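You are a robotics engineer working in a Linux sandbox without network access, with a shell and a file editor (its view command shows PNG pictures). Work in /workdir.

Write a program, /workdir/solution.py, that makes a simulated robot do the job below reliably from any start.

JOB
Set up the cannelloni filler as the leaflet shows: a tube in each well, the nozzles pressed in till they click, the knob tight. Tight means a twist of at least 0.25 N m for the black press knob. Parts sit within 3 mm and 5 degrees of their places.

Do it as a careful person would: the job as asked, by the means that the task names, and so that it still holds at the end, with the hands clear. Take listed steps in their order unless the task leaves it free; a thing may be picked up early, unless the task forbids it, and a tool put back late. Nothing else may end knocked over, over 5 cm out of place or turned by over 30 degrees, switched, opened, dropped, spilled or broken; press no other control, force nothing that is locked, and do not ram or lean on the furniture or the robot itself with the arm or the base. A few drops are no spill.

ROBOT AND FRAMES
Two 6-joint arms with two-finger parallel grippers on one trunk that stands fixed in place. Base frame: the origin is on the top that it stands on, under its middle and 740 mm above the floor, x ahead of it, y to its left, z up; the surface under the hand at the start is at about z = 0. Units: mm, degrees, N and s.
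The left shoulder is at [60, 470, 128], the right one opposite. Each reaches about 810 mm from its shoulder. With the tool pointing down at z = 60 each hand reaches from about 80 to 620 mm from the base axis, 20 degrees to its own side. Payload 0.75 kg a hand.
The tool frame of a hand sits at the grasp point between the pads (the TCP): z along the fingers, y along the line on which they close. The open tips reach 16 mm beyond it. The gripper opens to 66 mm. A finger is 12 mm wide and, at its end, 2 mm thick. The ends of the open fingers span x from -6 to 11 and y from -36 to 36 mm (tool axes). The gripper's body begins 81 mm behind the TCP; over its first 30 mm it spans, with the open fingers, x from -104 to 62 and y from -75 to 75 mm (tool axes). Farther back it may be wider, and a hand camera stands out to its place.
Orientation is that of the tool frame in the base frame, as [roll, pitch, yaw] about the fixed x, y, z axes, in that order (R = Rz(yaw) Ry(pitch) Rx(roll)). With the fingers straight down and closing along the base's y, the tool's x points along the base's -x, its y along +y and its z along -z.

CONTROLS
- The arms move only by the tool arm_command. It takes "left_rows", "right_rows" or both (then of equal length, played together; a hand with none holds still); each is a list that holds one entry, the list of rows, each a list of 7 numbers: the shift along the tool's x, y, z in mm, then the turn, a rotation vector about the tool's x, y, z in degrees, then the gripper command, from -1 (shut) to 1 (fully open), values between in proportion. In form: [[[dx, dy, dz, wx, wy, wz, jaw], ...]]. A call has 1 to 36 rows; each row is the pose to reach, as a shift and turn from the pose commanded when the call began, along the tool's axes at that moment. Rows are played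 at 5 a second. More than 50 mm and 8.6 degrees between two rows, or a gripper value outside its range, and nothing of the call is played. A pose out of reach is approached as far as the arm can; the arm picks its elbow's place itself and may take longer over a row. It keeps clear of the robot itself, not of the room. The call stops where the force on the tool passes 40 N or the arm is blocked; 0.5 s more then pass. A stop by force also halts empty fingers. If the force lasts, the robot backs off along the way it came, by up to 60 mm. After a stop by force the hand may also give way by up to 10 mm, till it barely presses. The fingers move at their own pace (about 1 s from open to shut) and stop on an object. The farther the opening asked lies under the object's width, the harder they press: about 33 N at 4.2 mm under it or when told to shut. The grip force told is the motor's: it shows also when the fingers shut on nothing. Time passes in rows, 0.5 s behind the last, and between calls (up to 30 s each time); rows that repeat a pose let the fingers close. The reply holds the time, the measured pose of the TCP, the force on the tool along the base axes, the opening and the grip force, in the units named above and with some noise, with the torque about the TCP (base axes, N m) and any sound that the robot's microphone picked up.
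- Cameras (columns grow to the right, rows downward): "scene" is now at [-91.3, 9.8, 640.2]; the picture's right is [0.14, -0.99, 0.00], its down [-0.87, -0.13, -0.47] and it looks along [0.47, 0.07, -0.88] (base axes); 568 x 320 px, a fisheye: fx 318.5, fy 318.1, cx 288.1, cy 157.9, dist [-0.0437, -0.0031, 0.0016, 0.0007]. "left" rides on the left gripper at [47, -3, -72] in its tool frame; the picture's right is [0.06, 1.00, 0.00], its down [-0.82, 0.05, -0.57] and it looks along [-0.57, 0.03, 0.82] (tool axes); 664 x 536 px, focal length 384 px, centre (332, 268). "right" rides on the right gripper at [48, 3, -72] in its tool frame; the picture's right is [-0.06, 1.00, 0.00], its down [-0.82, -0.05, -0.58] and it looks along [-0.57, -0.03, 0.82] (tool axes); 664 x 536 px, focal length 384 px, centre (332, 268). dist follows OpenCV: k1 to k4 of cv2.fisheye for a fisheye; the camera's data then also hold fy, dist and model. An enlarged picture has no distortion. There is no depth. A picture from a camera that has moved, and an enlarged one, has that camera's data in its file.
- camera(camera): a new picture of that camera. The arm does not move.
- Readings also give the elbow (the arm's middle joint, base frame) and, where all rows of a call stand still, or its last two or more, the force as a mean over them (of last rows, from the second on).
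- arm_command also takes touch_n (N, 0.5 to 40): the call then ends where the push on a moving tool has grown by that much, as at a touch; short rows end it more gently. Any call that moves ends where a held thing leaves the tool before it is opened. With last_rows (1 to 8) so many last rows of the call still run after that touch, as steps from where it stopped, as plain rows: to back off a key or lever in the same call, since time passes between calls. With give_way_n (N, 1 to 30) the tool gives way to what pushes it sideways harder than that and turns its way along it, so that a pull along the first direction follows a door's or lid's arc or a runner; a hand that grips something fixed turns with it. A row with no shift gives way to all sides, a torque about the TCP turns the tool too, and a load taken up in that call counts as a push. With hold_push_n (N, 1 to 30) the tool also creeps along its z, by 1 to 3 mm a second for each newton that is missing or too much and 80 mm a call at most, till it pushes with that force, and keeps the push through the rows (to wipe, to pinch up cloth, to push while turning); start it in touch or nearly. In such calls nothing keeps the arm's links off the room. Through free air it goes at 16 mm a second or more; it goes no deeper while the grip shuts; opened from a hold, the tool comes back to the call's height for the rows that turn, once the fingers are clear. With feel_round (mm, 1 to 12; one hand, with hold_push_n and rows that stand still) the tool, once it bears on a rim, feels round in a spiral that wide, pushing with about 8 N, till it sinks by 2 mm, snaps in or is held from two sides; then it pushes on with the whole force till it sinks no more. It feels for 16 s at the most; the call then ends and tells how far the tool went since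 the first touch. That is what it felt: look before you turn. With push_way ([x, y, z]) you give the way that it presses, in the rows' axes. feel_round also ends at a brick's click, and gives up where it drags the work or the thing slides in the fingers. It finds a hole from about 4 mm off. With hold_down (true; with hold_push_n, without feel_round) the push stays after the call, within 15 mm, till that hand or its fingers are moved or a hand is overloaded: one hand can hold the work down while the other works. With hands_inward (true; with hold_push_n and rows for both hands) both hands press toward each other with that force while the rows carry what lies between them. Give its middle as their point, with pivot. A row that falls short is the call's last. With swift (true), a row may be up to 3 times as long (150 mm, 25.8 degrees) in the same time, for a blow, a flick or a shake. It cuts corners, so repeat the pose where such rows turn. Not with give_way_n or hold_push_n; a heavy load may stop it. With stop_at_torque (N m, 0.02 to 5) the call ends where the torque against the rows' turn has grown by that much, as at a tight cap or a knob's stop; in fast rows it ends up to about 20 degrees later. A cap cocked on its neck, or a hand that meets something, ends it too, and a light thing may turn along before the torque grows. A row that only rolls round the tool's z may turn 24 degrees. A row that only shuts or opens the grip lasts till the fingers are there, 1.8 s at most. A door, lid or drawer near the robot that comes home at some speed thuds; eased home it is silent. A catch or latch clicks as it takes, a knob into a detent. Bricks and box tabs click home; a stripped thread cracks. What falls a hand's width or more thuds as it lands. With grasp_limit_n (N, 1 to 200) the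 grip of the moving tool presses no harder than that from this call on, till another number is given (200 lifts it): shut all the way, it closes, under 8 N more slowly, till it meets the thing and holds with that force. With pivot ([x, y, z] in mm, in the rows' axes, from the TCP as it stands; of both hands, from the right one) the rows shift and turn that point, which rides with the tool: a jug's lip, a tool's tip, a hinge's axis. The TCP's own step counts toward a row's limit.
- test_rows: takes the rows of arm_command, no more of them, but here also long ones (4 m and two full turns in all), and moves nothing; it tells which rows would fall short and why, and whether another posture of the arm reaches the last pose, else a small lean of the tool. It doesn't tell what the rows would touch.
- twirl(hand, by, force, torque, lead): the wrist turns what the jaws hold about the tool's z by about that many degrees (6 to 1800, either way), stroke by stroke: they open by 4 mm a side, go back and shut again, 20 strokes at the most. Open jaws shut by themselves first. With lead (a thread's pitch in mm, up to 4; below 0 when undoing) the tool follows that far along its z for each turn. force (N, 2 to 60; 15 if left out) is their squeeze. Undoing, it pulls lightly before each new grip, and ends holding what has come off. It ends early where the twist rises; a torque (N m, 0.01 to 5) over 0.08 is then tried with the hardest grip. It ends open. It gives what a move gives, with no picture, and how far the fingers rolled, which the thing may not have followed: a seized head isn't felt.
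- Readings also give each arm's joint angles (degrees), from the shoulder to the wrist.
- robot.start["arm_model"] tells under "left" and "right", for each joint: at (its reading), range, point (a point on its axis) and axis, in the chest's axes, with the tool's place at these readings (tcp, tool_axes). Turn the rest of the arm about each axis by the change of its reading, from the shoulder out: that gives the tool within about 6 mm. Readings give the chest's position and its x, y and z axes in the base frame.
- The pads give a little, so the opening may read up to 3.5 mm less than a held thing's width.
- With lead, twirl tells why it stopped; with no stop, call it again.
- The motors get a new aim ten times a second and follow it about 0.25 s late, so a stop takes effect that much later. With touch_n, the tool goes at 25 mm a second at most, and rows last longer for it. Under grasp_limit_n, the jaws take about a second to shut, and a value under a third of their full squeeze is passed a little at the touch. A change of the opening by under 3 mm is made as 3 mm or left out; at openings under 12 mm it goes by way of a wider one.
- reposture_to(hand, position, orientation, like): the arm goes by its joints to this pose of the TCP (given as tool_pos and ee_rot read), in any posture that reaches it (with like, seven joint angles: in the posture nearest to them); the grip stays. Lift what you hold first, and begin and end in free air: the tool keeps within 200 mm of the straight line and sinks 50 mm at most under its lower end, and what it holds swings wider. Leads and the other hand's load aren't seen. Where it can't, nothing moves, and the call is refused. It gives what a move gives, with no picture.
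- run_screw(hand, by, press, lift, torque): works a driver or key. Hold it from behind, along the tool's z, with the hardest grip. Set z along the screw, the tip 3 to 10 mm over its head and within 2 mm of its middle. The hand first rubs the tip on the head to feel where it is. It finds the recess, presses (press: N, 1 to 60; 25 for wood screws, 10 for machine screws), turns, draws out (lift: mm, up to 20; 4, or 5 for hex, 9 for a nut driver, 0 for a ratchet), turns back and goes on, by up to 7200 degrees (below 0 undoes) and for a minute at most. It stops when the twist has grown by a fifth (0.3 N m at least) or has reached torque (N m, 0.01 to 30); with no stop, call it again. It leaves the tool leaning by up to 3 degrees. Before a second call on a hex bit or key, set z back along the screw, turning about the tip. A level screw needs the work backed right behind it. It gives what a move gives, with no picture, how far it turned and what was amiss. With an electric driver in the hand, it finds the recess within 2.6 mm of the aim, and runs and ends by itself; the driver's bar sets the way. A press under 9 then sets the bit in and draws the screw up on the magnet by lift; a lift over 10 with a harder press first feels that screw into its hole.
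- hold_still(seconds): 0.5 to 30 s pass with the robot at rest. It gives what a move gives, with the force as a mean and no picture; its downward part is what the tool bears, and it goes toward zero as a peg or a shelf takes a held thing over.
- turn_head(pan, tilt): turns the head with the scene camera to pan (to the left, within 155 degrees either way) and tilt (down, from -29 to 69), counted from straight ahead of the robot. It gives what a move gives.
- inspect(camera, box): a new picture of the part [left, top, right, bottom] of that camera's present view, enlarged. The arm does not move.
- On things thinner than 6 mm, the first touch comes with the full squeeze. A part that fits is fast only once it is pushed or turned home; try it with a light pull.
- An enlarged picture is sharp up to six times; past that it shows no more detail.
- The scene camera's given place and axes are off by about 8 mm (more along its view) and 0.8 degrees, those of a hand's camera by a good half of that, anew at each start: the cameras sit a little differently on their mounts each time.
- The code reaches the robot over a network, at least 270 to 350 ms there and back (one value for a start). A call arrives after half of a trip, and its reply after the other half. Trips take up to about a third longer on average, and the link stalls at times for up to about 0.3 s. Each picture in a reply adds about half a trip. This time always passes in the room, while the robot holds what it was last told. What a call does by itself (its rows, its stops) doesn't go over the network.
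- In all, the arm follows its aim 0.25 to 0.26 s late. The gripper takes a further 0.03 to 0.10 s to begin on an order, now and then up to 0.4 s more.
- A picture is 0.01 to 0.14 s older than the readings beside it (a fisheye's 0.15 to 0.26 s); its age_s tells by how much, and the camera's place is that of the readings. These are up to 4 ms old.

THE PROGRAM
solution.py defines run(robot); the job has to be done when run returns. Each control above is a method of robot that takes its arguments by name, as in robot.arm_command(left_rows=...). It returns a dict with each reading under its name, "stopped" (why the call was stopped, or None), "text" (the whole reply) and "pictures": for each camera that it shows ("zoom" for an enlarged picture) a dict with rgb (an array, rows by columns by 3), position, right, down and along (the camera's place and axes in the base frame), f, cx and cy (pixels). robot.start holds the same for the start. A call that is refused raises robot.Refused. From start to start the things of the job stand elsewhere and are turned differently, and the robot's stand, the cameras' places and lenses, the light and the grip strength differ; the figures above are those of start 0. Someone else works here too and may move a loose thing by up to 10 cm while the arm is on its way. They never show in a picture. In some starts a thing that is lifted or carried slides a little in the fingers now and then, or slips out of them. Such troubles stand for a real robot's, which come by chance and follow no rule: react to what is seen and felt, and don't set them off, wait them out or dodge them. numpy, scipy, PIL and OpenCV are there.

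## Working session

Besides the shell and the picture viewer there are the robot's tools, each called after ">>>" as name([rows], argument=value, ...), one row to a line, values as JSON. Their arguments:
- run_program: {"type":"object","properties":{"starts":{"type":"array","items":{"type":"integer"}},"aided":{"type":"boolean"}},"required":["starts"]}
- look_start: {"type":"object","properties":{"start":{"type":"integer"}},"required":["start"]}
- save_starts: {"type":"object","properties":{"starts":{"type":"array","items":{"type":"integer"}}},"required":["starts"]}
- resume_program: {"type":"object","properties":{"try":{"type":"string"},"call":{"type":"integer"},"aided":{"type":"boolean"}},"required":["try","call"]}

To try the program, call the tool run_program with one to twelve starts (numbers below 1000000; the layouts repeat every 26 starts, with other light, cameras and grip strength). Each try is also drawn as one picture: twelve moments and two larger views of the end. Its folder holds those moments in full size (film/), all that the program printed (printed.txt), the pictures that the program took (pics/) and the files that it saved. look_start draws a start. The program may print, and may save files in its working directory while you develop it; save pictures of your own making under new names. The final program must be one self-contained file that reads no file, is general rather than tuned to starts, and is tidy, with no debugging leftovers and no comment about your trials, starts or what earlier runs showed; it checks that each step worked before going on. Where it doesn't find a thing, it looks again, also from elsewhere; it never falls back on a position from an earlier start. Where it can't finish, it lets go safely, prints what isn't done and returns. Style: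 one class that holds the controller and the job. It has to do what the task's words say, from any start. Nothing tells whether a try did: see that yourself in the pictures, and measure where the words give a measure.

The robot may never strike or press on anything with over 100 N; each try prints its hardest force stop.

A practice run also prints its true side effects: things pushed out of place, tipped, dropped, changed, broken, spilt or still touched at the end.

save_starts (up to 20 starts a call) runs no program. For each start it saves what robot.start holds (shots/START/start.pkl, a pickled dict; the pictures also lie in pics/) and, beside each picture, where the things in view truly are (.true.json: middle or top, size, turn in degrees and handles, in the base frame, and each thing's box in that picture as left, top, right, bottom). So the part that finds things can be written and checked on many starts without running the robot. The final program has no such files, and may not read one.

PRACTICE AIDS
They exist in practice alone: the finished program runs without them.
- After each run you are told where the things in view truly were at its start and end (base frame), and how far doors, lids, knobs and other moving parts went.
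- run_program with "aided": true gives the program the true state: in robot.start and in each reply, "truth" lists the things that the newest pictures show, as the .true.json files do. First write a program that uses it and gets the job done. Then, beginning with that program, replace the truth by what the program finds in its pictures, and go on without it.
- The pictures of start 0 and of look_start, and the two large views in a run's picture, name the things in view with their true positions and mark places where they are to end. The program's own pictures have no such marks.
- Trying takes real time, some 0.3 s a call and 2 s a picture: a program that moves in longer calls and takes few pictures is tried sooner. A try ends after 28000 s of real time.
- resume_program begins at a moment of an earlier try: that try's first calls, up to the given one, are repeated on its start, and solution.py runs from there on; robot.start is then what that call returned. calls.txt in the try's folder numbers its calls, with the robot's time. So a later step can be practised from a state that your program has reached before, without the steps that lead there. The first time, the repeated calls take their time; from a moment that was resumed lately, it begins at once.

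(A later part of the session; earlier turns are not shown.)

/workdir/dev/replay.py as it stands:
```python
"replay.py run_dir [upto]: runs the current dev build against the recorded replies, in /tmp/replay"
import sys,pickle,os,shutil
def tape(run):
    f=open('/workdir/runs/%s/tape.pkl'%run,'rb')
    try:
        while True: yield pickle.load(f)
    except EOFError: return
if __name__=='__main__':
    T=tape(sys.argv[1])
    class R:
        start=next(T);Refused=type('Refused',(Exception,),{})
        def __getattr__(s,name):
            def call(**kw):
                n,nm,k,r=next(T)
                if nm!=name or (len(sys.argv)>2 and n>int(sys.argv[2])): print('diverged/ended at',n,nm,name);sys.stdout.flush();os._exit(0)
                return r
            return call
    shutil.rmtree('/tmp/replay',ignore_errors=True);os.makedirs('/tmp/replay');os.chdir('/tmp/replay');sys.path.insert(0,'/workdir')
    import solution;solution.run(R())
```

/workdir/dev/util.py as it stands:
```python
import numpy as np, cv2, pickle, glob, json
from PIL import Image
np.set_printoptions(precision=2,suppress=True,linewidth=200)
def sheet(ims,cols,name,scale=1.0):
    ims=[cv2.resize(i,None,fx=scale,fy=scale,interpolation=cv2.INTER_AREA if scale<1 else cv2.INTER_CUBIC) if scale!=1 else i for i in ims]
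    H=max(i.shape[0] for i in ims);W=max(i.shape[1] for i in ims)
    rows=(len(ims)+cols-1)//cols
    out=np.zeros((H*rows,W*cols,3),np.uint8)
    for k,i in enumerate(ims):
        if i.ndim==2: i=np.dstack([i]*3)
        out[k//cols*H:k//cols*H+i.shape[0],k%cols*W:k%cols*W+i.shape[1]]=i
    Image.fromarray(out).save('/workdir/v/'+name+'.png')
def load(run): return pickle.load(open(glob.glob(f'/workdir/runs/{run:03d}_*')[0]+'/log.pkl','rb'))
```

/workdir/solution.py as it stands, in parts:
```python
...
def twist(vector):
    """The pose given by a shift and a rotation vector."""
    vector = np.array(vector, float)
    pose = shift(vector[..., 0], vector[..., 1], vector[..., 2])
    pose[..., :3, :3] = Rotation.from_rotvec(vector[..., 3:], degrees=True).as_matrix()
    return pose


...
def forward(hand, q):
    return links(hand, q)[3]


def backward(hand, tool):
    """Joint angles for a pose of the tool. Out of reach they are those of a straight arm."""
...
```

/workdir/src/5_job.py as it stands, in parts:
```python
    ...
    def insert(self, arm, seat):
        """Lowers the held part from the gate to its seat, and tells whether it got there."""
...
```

```bash
cd /workdir && grep -A200 ADVANCE runs/012_start10/log.txt | cut -c1-200 | head -150
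```

```text
 35 ADVANCE tube cpu 30 wall 95
 35 PLAN tube 0.9s ('right', array([448.8, -22.3,  -0.1]), 'tilt 30', 'cost 5.8', 'slot', array([-25. , -43.3,  12.3]))
 36 travel/cross r 12 pad [444.7 -43.3 116.8] err [-0.2  1.1  1.9] dq [ 0.14 -0.07 -0.23 -0.19  0.06  0.15] F [2.1 1.5 2.5] w 44.0 0.0
 37   fit refit tube share 1.00 n 122 [ 0.1  1.  -0.7  0.2  0.1 -0. ]
 37   fit refit tube share 0.96 n 48 [-0.3  0.8  0.3 -0.  -0.1  0.1]
 38 pick/glide r 4 pad [446.7 -35.8  95.7] err [ 0.  -1.6 -1.9] dq [-0.19 -0.    0.36  0.28 -0.09 -0.42] F [-7.3 -5.9  0.1] w 44.0 0.1
 39 pick/glide r 6 pad [448.9 -21.5  75. ] err [ 0.  -0.2 -0.2] dq [-0.03  0.01  0.03  0.08  0.01  0.3 ] F [-7.1 -6.1  0.1] w 44.0 0.1
 40 pick/set_jaws r 3 pad [449.4 -21.   74.8] err [ 0.5  0.5 -0.2] dq [ 0.    0.16 -0.23 -0.03  0.07  0.05] F [-5.3 -5.3 -0.2] w 25.8 5.5
 41 pick/glide r 6 pad [447.5 -21.5  96.5] err [-1.4  0.  -3.5] dq [ 0.11  0.35 -0.1  -0.15  0.31  0.08] F [ 0.8  1.  -4.8] w 25.8 5.3
 42 travel/cross r 17 pad [ 324.6 -139.8  117.1] err [-0.   1.2 -0.6] dq [ 0.09  0.01  0.16  0.21 -0.43 -0.22] F [ 7.4  5.3 -1.1] w 25.8 5.5
 43   fit measure_grip tube share 0.93 n 67 [-1.1  0.1  2.   0.2  0.3  0.1]
 43   fit measure_anchor base share 0.91 n 348 [ 0.3 -0.3 -0.4 -0.   0.1 -0.1]
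 44 put/glide r 3 pad [ 325.8 -141.4  111.3] err [ 0.8 -0.2  1.6] dq [-0.05 -0.19 -0.09 -0.12 -0.01 -0.15] F [1.8 1.1 2.1] w 25.8 5.7
 45 settle/nudge r 3 pad [ 325.5 -141.8  109.9] err [ 0.7 -0.7  0.2] dq [-0.11 -0.04 -0.01 -0.09  0.01  0.11] F [1.8 0.3 2.9] w 25.8 5.3
 46 settle/nudge r 3 pad [ 324.3 -141.1  108.9] err [-0.3 -0.  -1. ] dq [ 0.07 -0.    0.17 -0.06 -0.22  0.04] F [0.9 0.6 2.6] w 25.8 5.3
 47 insert/nudge r 5 pad [ 325.2 -140.    99.1] err [-0.6 -0.  -0.6] dq [ 0.03  0.07  0.03  0.03  0.07 -0.03] F [-6.4 -4.7 -1.1] w 25.8 5.9
 48 insert/nudge r 5 pad [ 326.8 -138.5   89.4] err [-0.5  0.4  0.6] dq [ 0.04  0.04 -0.15  0.06  0.26  0.15] F [-6.  -4.3  0.1] w 25.8 5.9
 49   fit measure_grip tube share 0.69 n 33 [-0.4  0.1  0.4  0.1 -1.   0. ]
 50 let_go/set_jaws r 3 pad [ 326.8 -138.5   88.4] err [-0.5  0.4 -0.4] dq [ 0.02  0.22 -0.21  0.07  0.31  0.15] F [-6.  -4.2 -0.8] w 36.8 0.0
 51 let_go/glide r 7 pad [ 338.9 -156.7  126.5] err [-2.3 -0.6 -1.5] dq [ 0.09  0.18  0.07 -0.04  0.48  0.33] F [-0.6  0.9 -4.2] w 36.8 0.0
 52   fit check tube share 1.00 n 100 [-0.9  0.8  0.  -0.1  0.1  0. ]
 52 ADVANCE tube cpu 32 wall 131
 52 PLAN tube 0.8s ('right', array([110.9,  87.1,  -0. ]), 'tilt 30', 'cost 6.0', 'slot', array([ 25. , -43.3,  12.3]))
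 53 travel/cross r 16 pad [128.4  77.2 115.4] err [-2.   1.4  0.4] dq [ 0.26  0.05 -0.16 -0.01 -0.14  0.11] F [0.7 2.8 2.6] w 43.8 0.0
 54   fit refit tube share 1.00 n 123 [-1.6 -3.3 -2.7 -0.3  0.  -0. ]
 55 pick/glide r 4 pad [122.2  77.4  97.2] err [ 1.6 -0.2  1.4] dq [-0.26 -0.23  0.25  0.31 -0.17 -0.33] F [1.7 1.7 2. ] w 43.8 0.0
 56 pick/glide r 6 pad [109.9  83.4  72.1] err [ 0.5 -0.6 -1.2] dq [-0.05  0.12 -0.02 -0.08  0.12  0.15] F [0.2 1.1 2.5] w 43.8 0.0
 57 pick/set_jaws r 3 pad [109.6  83.7  70.7] err [-0.3  0.3 -1.4] dq [ 0.05  0.05  0.19  0.03 -0.32 -0.09] F [1.1 1.9 2.8] w 25.8 5.3
 58 pick/glide r 6 pad [109.2  81.2  93.9] err [-0.7 -2.3 -3.3] dq [ 0.05  0.06  0.42 -0.17  0.13 -0.01] F [ 0.2  1.  -4.3] w 25.5 4.4
 59 travel/cross r 17 pad [ 369.6 -116.8  114.8] err [ 1.1  0.  -0.8] dq [-0.15  0.09  0.04  0.17 -0.22 -0.28] F [ 9.8  6.  -1.4] w 25.5 5.1
 60   fit measure_grip tube share 0.42 n 31 [-0.5  0.2  0.8 -0.6 -0.5 -0.3]
 60   fit measure_grip tube share 0.90 n 60 [-8.3  0.1 15.5  0.1  0.3  0.1]
 60   fit measure_anchor base share 0.94 n 335 [ 0.4  0.5  0.3 -0.1  0.1  0. ]
 61 put/glide r 3 pad [ 367.  -116.8  123.7] err [-2.  -0.6  0.2] dq [ 0.05 -0.12  0.23  0.09  0.25  0.3 ] F [-0.2 -0.4 -3.7] w 25.5 4.6
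 62 settle/nudge r 3 pad [ 369.1 -115.8  125.4] err [-0.2  0.3  1.7] dq [ 0.14  0.19 -0.69 -0.23  0.7   0.15] F [-7.5 -5.7 -2.7] w 25.5 4.3
 63 settle/nudge r 3 pad [ 369.3 -115.8  124.1] err [-0.3 -0.4  0.6] dq [-0.01 -0.2   0.2  -0.02 -0.1  -0.01] F [-7.1 -5.2 -0.8] w 25.5 4.7
 64 insert/nudge r 5 pad [ 371.1 -114.6  112.3] err [ 0.2 -0.  -1.1] dq [-0.   -0.03  0.24 -0.03 -0.31  0.02] F [-8.  -6.  -0.8] w 25.5 4.6
 65 insert/nudge r 5 pad [ 372.3 -113.8  102.4] err [-0.1 -0.3 -0.1] dq [-0.03 -0.19  0.33  0.01 -0.29 -0.11] F [-8.3 -5.   1.2] w 25.5 4.9
 66   fit measure_grip tube share 0.95 n 41 [-0.  -0.   0.3 -0.  -3.1 -0. ]
 67 let_go/set_jaws r 3 pad [ 372.8 -113.8  102. ] err [ 0.4 -0.3 -0.5] dq [ 0.01 -0.15  0.27 -0.16 -0.36  0.11] F [-6.5 -4.1 -0.2] w 36.5 0.0
 68 let_go/glide r 7 pad [ 392.1 -123.8  139.7] err [ 0.1  1.2 -1.7] dq [ 0.11  0.11  0.1  -0.03 -0.35 -0.11] F [-9.  -5.3 -2.9] w 36.5 0.0
 69   fit check tube share 0.99 n 99 [ 1.2 -0.1 -0.1 -0.  -0.2 -0. ]
 69 ADVANCE tube cpu 34 wall 163
 69 PLAN tube 0.6s ('right', array([251.4, 120. ,  -0. ]), 'tilt 22', 'cost 7.7', 'slot', array([50. ,  0. , 12.3]))
 70 travel/cross r 14 pad [252.8 104.2 116.2] err [-1.6  0.6 -1.5] dq [ 0.11 -0.01  0.31  0.17 -0.32 -0.34] F [ 6.5 15.   0.8] w 43.5 0.0
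 71   fit refit tube share 1.00 n 76 [-2.1 -1.7 -2.6 -0.1 -0.   0. ]
 71   fit refit nozzle share 0.98 n 95 [-1.4 -0.8 -2.   0.   0.3 -0.2]
 72 pick/glide r 4 pad [253.7 107.9 101.5] err [ 2.7 -1.   4. ] dq [-0.24 -0.26 -0.27 -0.14  0.34  0.2 ] F [0.8 0.8 2.3] w 43.5 0.0
 73 pick/glide r 6 pad [248.2 118.7  71.6] err [-1.1  0.2 -1.8] dq [ 0.15  0.14  0.04 -0.14 -0.06  0.05] F [ -4.  -11.   -1.3] w 43.5 0.1
 74 settle/nudge r 3 pad [248.4 119.2  72.8] err [-0.8  0.7 -0.7] dq [ 0.04  0.17 -0.17  0.18  0.05 -0.01] F [ 0.2 -0.9 -3.8] w 43.5 0.1
 75 settle/nudge r 3 pad [249.  118.2  72.1] err [-0.3 -0.2 -0.7] dq [ 0.04 -0.05  0.21 -0.05 -0.13  0.01] F [ 1.8  5.3 -1.6] w 43.5 0.1
 76 pick/set_jaws r 3 pad [248.9 117.8  71.7] err [-0.  -0.4 -0.4] dq [-0.06 -0.11  0.32  0.2  -0.21 -0.19] F [ 4.4 10.6 -0.3] w 26.0 5.4
 77 pick/glide r 6 pad [249.7 116.6  95.4] err [ 0.8 -1.6 -1.6] dq [-0.1  -0.05  0.32 -0.06  0.03  0.22] F [ 0.8  0.5 -4.1] w 26.0 5.6
 78 travel/cross r 18 pad [370.6 -67.2 114.7] err [ 1.5 -0.6 -1.7] dq [-0.19  0.09  0.17  0.03 -0.27 -0.44] F [13.  13.6  1.5] w 26.0 5.0
 79   fit measure_grip tube share 0.87 n 104 [ 0.1  0.2  1.1 -0.3  2.  -0.1]
 79   fit measure_anchor base share 0.90 n 227 [ 0.   0.7 -0.3 -0.   0.1 -0.1]
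 80 put/glide r 4 pad [369.3 -66.  107.6] err [-0.2  0.3  0.5] dq [ 0.   -0.12  0.11  0.07 -0.12  0.32] F [13.7 12.3  1.9] w 26.0 5.2
 81 insert/nudge r 5 pad [370.8 -64.1 102.4] err [0.6 1.3 5.4] dq [ 0.14 -0.4  -0.47 -0.23  0.05  0.11] F [-5.6 -4.2  1.4] w 26.0 5.0
 82 put/glide r 5 pad [367.7 -66.3 116.7] err [-1.7  0.  -0.3] dq [ 0.11  0.23 -0.26  0.14  0.5   0.24] F [ 1.3  1.6 -4. ] w 26.0 5.4
 83   fit measure_grip tube share 0.81 n 58 [-0.2 -0.3  0.2  1.4 -0.2  0.5]
 83   fit measure_anchor base share 0.93 n 243 [ 0.1  0.4 -0.3  0.   0.1 -0.1]
 84 put/glide r 4 pad [370.5 -65.6 108.4] err [1.  0.5 1.1] dq [ 0.08  0.22 -0.71 -0.29  0.29 -0.2 ] F [11.8 12.2  1.2] w 26.0 5.5
 85 settle/nudge r 3 pad [369.4 -66.  106.4] err [ 0.2 -0.1 -0.7] dq [-0.08 -0.6   1.19  0.06 -1.02  0.03] F [12.8 12.9  1.5] w 26.0 5.6
 86 insert/nudge r 5 pad [369.9 -64.7 102. ] err [0.  0.9 4.7] dq [ 0.02 -0.19 -0.58  0.16  0.37 -0.33] F [-7.3 -9.   0.5] w 26.0 5.6
 87 put/glide r 5 pad [368.4 -66.9 118.1] err [-1.1 -0.7  0.8] dq [ 0.1  -0.1   0.03 -0.15  0.3   0.18] F [ 5.9  5.9 -1.1] w 26.0 5.5
 88   fit measure_grip tube share 0.88 n 65 [-0.3  0.2 -0.1 -1.  -2.1 -0.4]
 88   fit measure_anchor base share 0.92 n 238 [ 0.1  0.4 -0.3  0.   0.1 -0.1]
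 89 put/glide r 4 pad [368.3 -66.3 108.4] err [-0.8  0.1  1.1] dq [ 0.08  0.07 -0.31  0.05  0.37 -0.01] F [-7.1 -6.3 -1. ] w 26.0 5.3
 90 settle/nudge r 3 pad [368.9 -66.5 107.6] err [-0.4 -0.1  0.3] dq [ 0.02  0.02 -0.06  0.03  0.16  0.05] F [-10.9 -11.   -3.4] w 26.0 5.4
 91 insert/nudge r 5 pad [370.8 -66.2  98. ] err [ 0.6 -0.6  0.7] dq [-0.18 -0.27  0.39  0.19 -0.23 -0.04] F [-7.1 -7.  -1.3] w 26.0 5.1
 92 insert/nudge r 5 pad [372.  -64.5  86.8] err [1.  0.2 0.3] dq [-0.13  0.01 -0.08  0.17 -0.14 -0.13] F [-5.2 -4.9 -0.6] w 26.0 5.8
 93   fit measure_grip tube share 0.85 n 77 [ 0.8 -0.  -0.3  0.2  2.4  0.1]
 94 let_go/set_jaws r 3 pad [372.  -64.5  86.9] err [1.  0.2 0.4] dq [-0.16  0.1  -0.25  0.26  0.   -0.1 ] F [-5.6 -5.  -0.6] w 37.0 0.0
 95 let_go/glide r 13 pad [375.9 -77.1 104.6] err [0.9 0.5 0.9] dq [-0.06 -1.42  2.48 -0.3  -1.64 -0.64] F [ 2.3  2.2 -2.4] w 37.0 0.1
 96   fit check tube share 0.89 n 51 [-2.9 -1.1  0.8  0.7 -2.1 -0. ]
 96 ADVANCE tube cpu 37 wall 215
 96 PLAN tube 0.5s ('right', array([408.1,  50. ,   0.2]), 'tilt 30', 'cost 6.0', 'slot', array([25. , 43.3, 12.3]))
 98 travel/cross r 39 pad [389.4  38.5 113.3] err [ 0.9 -0.3 -1.9] dq [-0.02  0.2   0.03 -0.29 -0.08  0.39] F [ 6.7 11.5  0. ] w 44.0 0.0
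 99   fit refit tube share 0.98 n 118 [-1.  -0.1 -1.8  0.2 -0.1  0.2]
 99   fit refit nozzle share 1.00 n 71 [ 1.   1.5 -0.8  0.   0.2 -0.6]
100 pick/glide r 4 pad [393.9  43.6  99.3] err [-1.7  0.3  2.4] dq [ 0.04 -0.36  0.15  0.44  0.02 -0.55] F [-3.3 -5.5  0.2] w 44.0 0.0
101 pick/glide r 6 pad [407.2  49.4  73.7] err [ 0.3 -0.5 -0.7] dq [-0.09 -0.    0.11  0.16 -0.1  -0.22] F [-4.9 -8.3  0.1] w 44.0 0.1
102 pick/set_jaws r 3 pad [409.4  49.6  74.4] err [2.2 0.2 0.7] dq [-0.02  0.18 -0.32 -0.58  0.02  0.46] F [-2.  -4.   1.1] w 26.5 4.8
103 pick/glide r 6 pad [408.1  47.9  94.5] err [ 0.9 -1.5 -4.2] dq [ 0.01  0.61 -0.47 -0.39  0.75  0.41] F [ 0.7  1.3 -4. ] w 26.5 4.9
104 travel/cross r 14 pad [327.4 -41.5 119.6] err [0.3 0.9 1.4] dq [-0.02 -0.05 -0.22  0.04 -0.03 -0.06] F [0.1 1.3 3.2] w 26.5 5.2
105   fit measure_grip tube share 0.89 n 67 [-0.8  0.1  1.6 -0.2  0.4 -0.1]
105   fit measure_anchor base share 0.88 n 226 [-0.   0.2 -0.5 -0.1 -0.3  0. ]
106 put/glide r 4 pad [325.8 -42.6 107.9] err [-0.6 -0.3 -1.6] dq [ 0.06  0.12  0.13 -0.04  0.01  0.04] F [ 4.3 12.1 -0.8] w 26.5 5.6
107 settle/nudge r 3 pad [327.2 -42.3 108.5] err [ 0.9 -0.1 -1.1] dq [-0.18 -0.02  0.15  0.19 -0.32 -0.16] F [ 1.8  3.4 -3. ] w 26.5 5.3
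108 insert/nudge r 5 pad [326.9 -41.2 101. ] err [-0.   0.1  1.5] dq [ 0.02 -0.16 -0.02 -0.03  0.03  0.22] F [-3.7 -8.8 -2. ] w 26.5 4.6
109 insert/nudge r 5 pad [326.6 -39.9  90.5] err [-0.9  0.   1.8] dq [ 0.09 -0.32  0.19 -0.01 -0.05  0.6 ] F [-1.9 -7.6 -1.3] w 26.5 5.3
110   fit measure_grip tube share 0.88 n 45 [-0.4 -0.  -0.1  0.  -2.   0. ]
111 let_go/set_jaws r 3 pad [326.7 -39.7  90.5] err [-0.7  0.2  1.8] dq [ 0.1  -0.34  0.23 -0.03 -0.15  0.44] F [-1.5 -5.5  0.1] w 36.5 0.1
112 let_go/glide r 7 pad [307.5 -29.4 129.1] err [-0.9 -1.8  1.5] dq [ 0.17 -0.46  0.66 -0.36 -0.01  0.23] F [ -2.8 -10.6  -2.5] w 36.5 0.0
113   fit check tube share 0.99 n 99 [-0.7 -0.2  0.3  0.  -0.1 -0. ]
113 ADVANCE tube cpu 39 wall 251
113 PLAN tube 0.2s ('right', array([259.4, 181.4,  -0.1]), 'tilt 30', 'cost 6.2', 'slot', array([-50. ,   0. ,  12.3]))
114 travel/cross r 17 pad [248.9 161.4 113. ] err [ 0.8 -0.4 -1.9] dq [-0.04  0.08  0.17 -0.13 -0.11  0.18] F [ 4.3 18.4  0.9] w 43.5 0.0
115   fit refit tube share 0.99 n 122 [-2.8 -1.4 -3.  -0.  -0.1 -0. ]
116 pick/glide r 4 pad [250.2 167.8  97.7] err [ 0.2 -0.9  2.2] dq [-0.02 -0.35  0.26 -0.05  0.04 -0.17] F [ -4.2 -13.5  -1.1] w 43.5 0.0
117 pick/glide r 6 pad [254.9 179.4  73.2] err [-1.6 -0.5  0.2] dq [ 0.04 -0.33  0.55  0.3  -0.18 -0.08] F [ -4.  -14.6  -0.7] w 43.5 0.0
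118 settle/nudge r 3 pad [255.6 180.6  72.5] err [-0.9  0.7 -0.7] dq [ 0.1   0.22 -0.31 -0.01  0.13 -0.05] F [ -4.  -14.8  -2. ] w 43.5 0.0
119 settle/nudge r 3 pad [257.5 178.4  71.5] err [ 0.9 -1.5 -1. ] dq [-0.15  0.23 -0.45  0.21  0.75 -0.38] F [ 1.   4.7 -1.8] w 43.5 0.1
120 settle/nudge r 3 pad [257.8 181.1  74.1] err [1.3 1.2 1.1] dq [-0.07  0.02 -0.11 -0.05 -0.37  0.15] F [ -4.1 -14.8  -1.5] w 43.5 0.1
121 settle/nudge r 3 pad [255.3 180.1  74. ] err [-1.3  0.2  1. ] dq [ 0.09  0.16 -0.58  0.11  0.59  0.13] F [ 3.8 17.4  0.6] w 43.5 0.0
122 pick/set_jaws r 3 pad [255.1 179.5  70.5] err [-0.2 -0.6 -3.5] dq [ 0.12 -0.35  1.41 -0.53 -1.11  0.28] F [ 5.2 18.4  0.1] w 25.5 5.1
123 pick/glide r 6 pad [255.  179.5  96.7] err [-0.2 -0.6 -2.3] dq [ 0.14 -0.87  2.25 -0.6  -1.61  0.32] F [ -4.3 -15.   -2.1] w 25.5 5.0
123 travel/cross r 20 pad [255.  179.5  96.7] err [-25.5 296.1 -18.9] dq [  6.42  51.05 -79.34  21.49  15.66 -49.1 ] F [ -4.3 -15.   -2.1] w 25.5 5.0
123 Traceback (most recent call last):
  File "solution.py", line 1374, in run
    job.work()
    ~~~~~~~~^^
  File "solution.py", line 1294, in work
    self.assemble()
    ~~~~~~~~~~~~~^^
  File "solution.py", line 1299, in assemble
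    self.advance(kind)
    ~~~~~~~~~~~~^^^^^^
  File "solution.py", line 1365, in advance
    super().advance(kind)
    ~~~~~~~~~~~~~~~^^^^^^
  File "solution.py", line 1290, in advance
    self.put(plan.arm, plan.slot)
    ~~~~~~~~^^^^^^^^^^^^^^^^^^^^^
  File "solution.py", line 1192, in put
    self.travel(arm, self.solve(arm, shift(z=hover) @ anchor.pose @ slot @ arm.grip))
    ~~~~~~~~~~~^^^^^^^^^^^^^^^^^^^^^^^^^^^^^^^^^^^^^^^^^^^^^^^^^^^^^^^^^^^^^^^^^^^^^^
  File "solution.py", line 728, in travel
    self.cross(arm, end, opening)
    ~~~~~~~~~~^^^^^^^^^^^^^^^^^^^
  File "solution.py", line 734, in cross
    self.follow(arm, waypoints, 42.0)
    ~~~~~~~~~~~^^^^^^^^^^^^^^^^^^^^^^
  File "solution.py", line 623, in follow
    self.send(arm, self.order_for(arm, path, np.array(ways)) + arm.bias, **options)
    ~~~~~~~~~^^^^^^^^^^^^^^^^^^^^^^^^^^^^^^^^^^^^^^^^^^^^^^^^^^^^^^^^^^^^^^^^^^^^^^
  File "solution.py", line 1342, in send
    try: super().send(arm, orders, **o)
         ~~~~~~~~~~~~^^^^^^^^^^^^^^^^^^
  File "solution.py", line 595, in send
    self.reply = self.robot.arm_command(**{arm.hand + '_rows': [rows]}, **options)
                 ~~~~~~~~~~~~~~~~~~~~~~^^^^^^^^^^^^^^^^^^^^^^^^^^^^^^^^^^^^^^^^^^^
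  File "solution.py", line 1316, in call
    r = getattr(s.r, name)(**kw); DEV.calls += 1
           ~~~~~~~~~~~~^^
Refused: row 3 steps farther than a row can; nothing moved
```

```bash
cd /workdir && cat > dev/show.py <<'E'
import sys; sys.path.insert(0,'/workdir/dev')
from replay import tape
import numpy as np
np.set_printoptions(precision=1,suppress=True,linewidth=200)
T=tape(sys.argv[1]); next(T)
a,b=int(sys.argv[2]),int(sys.argv[3])
for n,nm,k,r in T:
    if a<=n<=b:
        print(n,nm,{x:(y if 'rows' not in x else len(y[0])) for x,y in k.items()})
        if len(sys.argv)>4:
            for x in k:
                if 'rows' in x: print(np.array(k[x][0])[::int(sys.argv[4])])
        print(r['text'])
E
python dev/show.py 012_start0 53 56 3 | grep -v '^left_\|^chest\|^head'
```

```text
53 arm_command {'right_rows': 7}
[[  5.3  -1.9 -15.6  -0.6   0.2  -0.5   0.1]
 [  6.3  -2.  -38.4  -0.6   0.2  -0.6   0.1]
 [  7.1  -2.1 -55.1  -0.6   0.2  -0.7   0.1]]
time: 152.1
right_tool_pos: [340.0, -62.5, 144.1]
right_ee_rot: [-175.0, -31.2, 105.5]
right_ft_force: [0.4, 0.1, -4.9]
right_wrist_torque: [0.15, -0.06, -0.1]
right_grip_width: 37.0
right_finger_force: 0.0
right_joint angles: [43.9, 20.4, 0.0, 84.0, 32.3, 68.0, 106.7]
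right_elbow: [175.1, -358.9, 389.0]
right joints allow a turn about the tool's z of: [60.0, -280.0]
54 camera {'camera': 'right'}
taken
55 arm_command {'right_rows': 36}
[[  13.9    6.6   -5.6    2.2    0.8    1.2    0.3]
 [  82.3   10.   -94.8    4.5    1.9    0.4    0.3]
 [ 106.3  -18.6 -167.1    3.6   -1.    -3.6    0.3]
 [ 133.1  -24.9 -179.7   -2.5    1.5  -24.3    0.3]
 [ 154.5  -27.5 -182.7   -7.4    1.9  -44.3    0.3]
 [ 175.8  -31.  -187.3  -12.8    0.9  -64.1    0.3]
 [ 197.   -35.7 -193.7  -18.4   -1.6  -83.7    0.3]
 [ 217.9  -41.5 -201.7  -24.2   -5.8 -103.     0.3]
 [ 238.5  -48.6 -211.5  -30.   -11.9 -121.9    0.3]
 [ 258.6  -57.  -222.9  -35.5  -20.4 -140.1    0.3]
 [ 278.   -66.7 -235.9  -40.6  -31.7 -157.4    0.3]
 [ 269.2  -30.1 -176.2   28.9   41.4  169.9    0.3]]
time: 162.0
right_tool_pos: [296.3, 75.7, 421.0]
right_ee_rot: [-141.3, 38.7, -52.2]
right_ft_force: [1.4, 3.5, 7.0]
right_wrist_torque: [-0.16, 0.11, 0.09]
right_grip_width: 43.9
right_finger_force: 0.0
right_joint angles: [63.3, 40.1, 0.0, 1.8, 9.9, 86.4, -46.4]
right_elbow: [167.0, -256.9, 318.9]
right joints allow a turn about the tool's z of: [220.0, -120.0]
56 arm_command {'right_rows': 19}
[[   8.5    1.2   15.3    0.     1.4   -6.7    0.3]
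 [  34.8    7.1   59.    -1.     5.6  -26.7    0.3]
 [  62.    16.    99.3   -3.4    9.2  -46.6    0.3]
 [  90.    27.6  136.5   -7.2   12.1  -66.6    0.3]
 [ 118.3   41.5  170.5  -12.1   14.   -86.4    0.3]
 [ 146.9   57.5  201.6  -18.    14.6 -106.     0.3]
 [ 182.    82.6  235.4  -21.    14.6 -114.2    0.3]]
time: 166.8
right_tool_pos: [365.8, 144.5, 160.8]
right_ee_rot: [-172.3, -35.3, 38.9]
right_ft_force: [-1.1, -1.9, 1.7]
right_wrist_torque: [-0.13, 0.18, 0.03]
right_grip_width: 43.9
right_finger_force: 0.1
right_joint angles: [65.9, 65.0, 0.0, 1.1, -8.2, 78.6, -156.5]
right_elbow: [181.0, -199.0, 201.1]
right joints allow a turn about the tool's z of: [320.0, -20.0]
```

```bash
cd /workdir && cat > /tmp/a.py <<'E'
import sys,pickle; sys.path[:0]=['/workdir/dev','/workdir']
from replay import tape
from solution import *
def servo(run):
    f=open('/workdir/runs/%s/servo.pkl'%run,'rb'); out=[]
    try:
        while True: out.append(pickle.load(f))
    except EOFError: return out
S=servo('012_start0'); s=[x for x in S if x['call']==56][0]
T=tape('012_start0'); next(T)
P=forward('right',s['before'])
for n,nm,k,r in T:
    if n in(55,56):
        rows=np.array(k['right_rows'][0]); Q=P@twist(rows[:,:6]); print(backward('right',Q)[::2]); P=Q[-1]
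print(json.dumps({k:v for k,v in next(tape('012_start0'))['arm_model']['right'].items()})[:1500]) if (json:=__import__('json')) else 0
E
python /tmp/a.py
```

```text
[[ 43.9  21.3  76.7  32.9  73.  109.6]
 [ 43.9  25.3  56.1  33.3  87.9 118. ]
 [ 43.9  29.5  35.5  33.7 102.9 126.4]
 [ 44.4  32.6  19.2  33.4 114.2 130.1]
 [ 45.9  30.3  19.2  31.9 110.7 117.8]
 [ 47.5  29.5  19.2  30.5 107.9 105.7]
 [ 49.   28.7  19.2  29.1 105.   93.5]
 [ 50.5  28.   19.2  27.6 102.1  81.4]
 [ 52.   27.2  19.2  26.2  99.2  69.3]
 [ 53.5  26.4  19.2  24.8  96.4  57.2]
 [ 55.   25.6  19.2  23.3  93.5  45.1]
 [ 56.5  24.9  19.2  21.9  90.7  33.1]
 [ 58.   24.1  19.2  20.5  87.8  21.1]
 [ 59.5  23.3  19.2  19.   85.    9. ]
 [ 61.   22.5  19.2  17.6  82.1  -3. ]
 [ 62.5  21.8  19.2  16.2  79.3 -15.1]
 [ 62.9  25.   21.8  13.8  76.9 -28.6]
 [ 63.2  27.1  23.8  11.3  74.6 -42. ]]
[[  63.5   29.1   25.7    8.8   72.4  -55.1]
 [  63.8   31.1   27.7    6.4   70.2  -68. ]
 [  64.1   33.1   29.6    4.1   68.   -80.6]
 [  64.4   35.    31.5    1.8   65.9  -93.1]
 [  64.7   37.    33.3   -0.5   63.8 -105.4]
 [  65.    38.9   35.1   -2.8   61.7 -117.5]
 [  65.3   40.7   36.9   -5.    59.7 -129.4]
 [  65.6   42.6   38.7   -7.2   57.7 -141.2]
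 [  65.8   44.4   40.4   -9.4   55.7 -152.9]
 [  65.9   44.7   47.4  -10.8   48.8 -152.7]]
{"at": [41.72, 11.26, 0.0, 77.6, 0.2, 92.2, 41.53], "range": [[-175.0, 175.0], [-104.0, 70.0], [0.0, 0.0], [2.0, 178.0], [-175.0, 175.0], [-105.0, 126.0], [-175.0, 175.0]], "point": [[60.0, -470.0, -48.0], [60.0, -470.0, 0.0], [60.0, -470.0, 0.0], [147.3, -392.1, 282.6], [296.6, -259.1, 286.6], [371.2, -192.5, 288.5], [369.5, -193.6, 183.8]], "axis": [[0.0, 0.0, 1.0], [-0.6655, 0.7464, 0.0], [0.0, 0.0, 0.0], [-0.6655, 0.7464, 0.0], [0.7463, 0.6654, 0.0197], [-0.6655, 0.7464, 0.0034], [-0.0162, -0.0099, -0.9998]], "slides": [false, false, false, false, false, false, false], "tcp": [368.1, -194.5, 88.8], "tool_axes": [[-0.9999, -0.0026, 0.0154], [-0.0028, 0.9999, -0.0098], [-0.0154, -0.0099, -0.9998]]}
```

```bash
cd /workdir && cat > dev/ov.py <<'E'
"ov.py run cols scale pattern...: contact sheet of overlays"
import sys,glob; sys.path.insert(0,'/workdir/dev')
from util import *
d=sys.argv[1] if sys.argv[1].startswith('/') else '/workdir/runs/'+sys.argv[1]
fs=[f for p in sys.argv[4:] for f in sorted(glob.glob(d+'/ov/'+p+'*'))]
print(len(fs))
sheet([np.array(Image.open(f)) for f in fs],int(sys.argv[2]),'ov',float(sys.argv[3]))
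E
python dev/ov.py 012_start10 3 0.8 '043*grip' '060*grip' '079*grip' '083*grip' '088*grip'
```

```text
6
```

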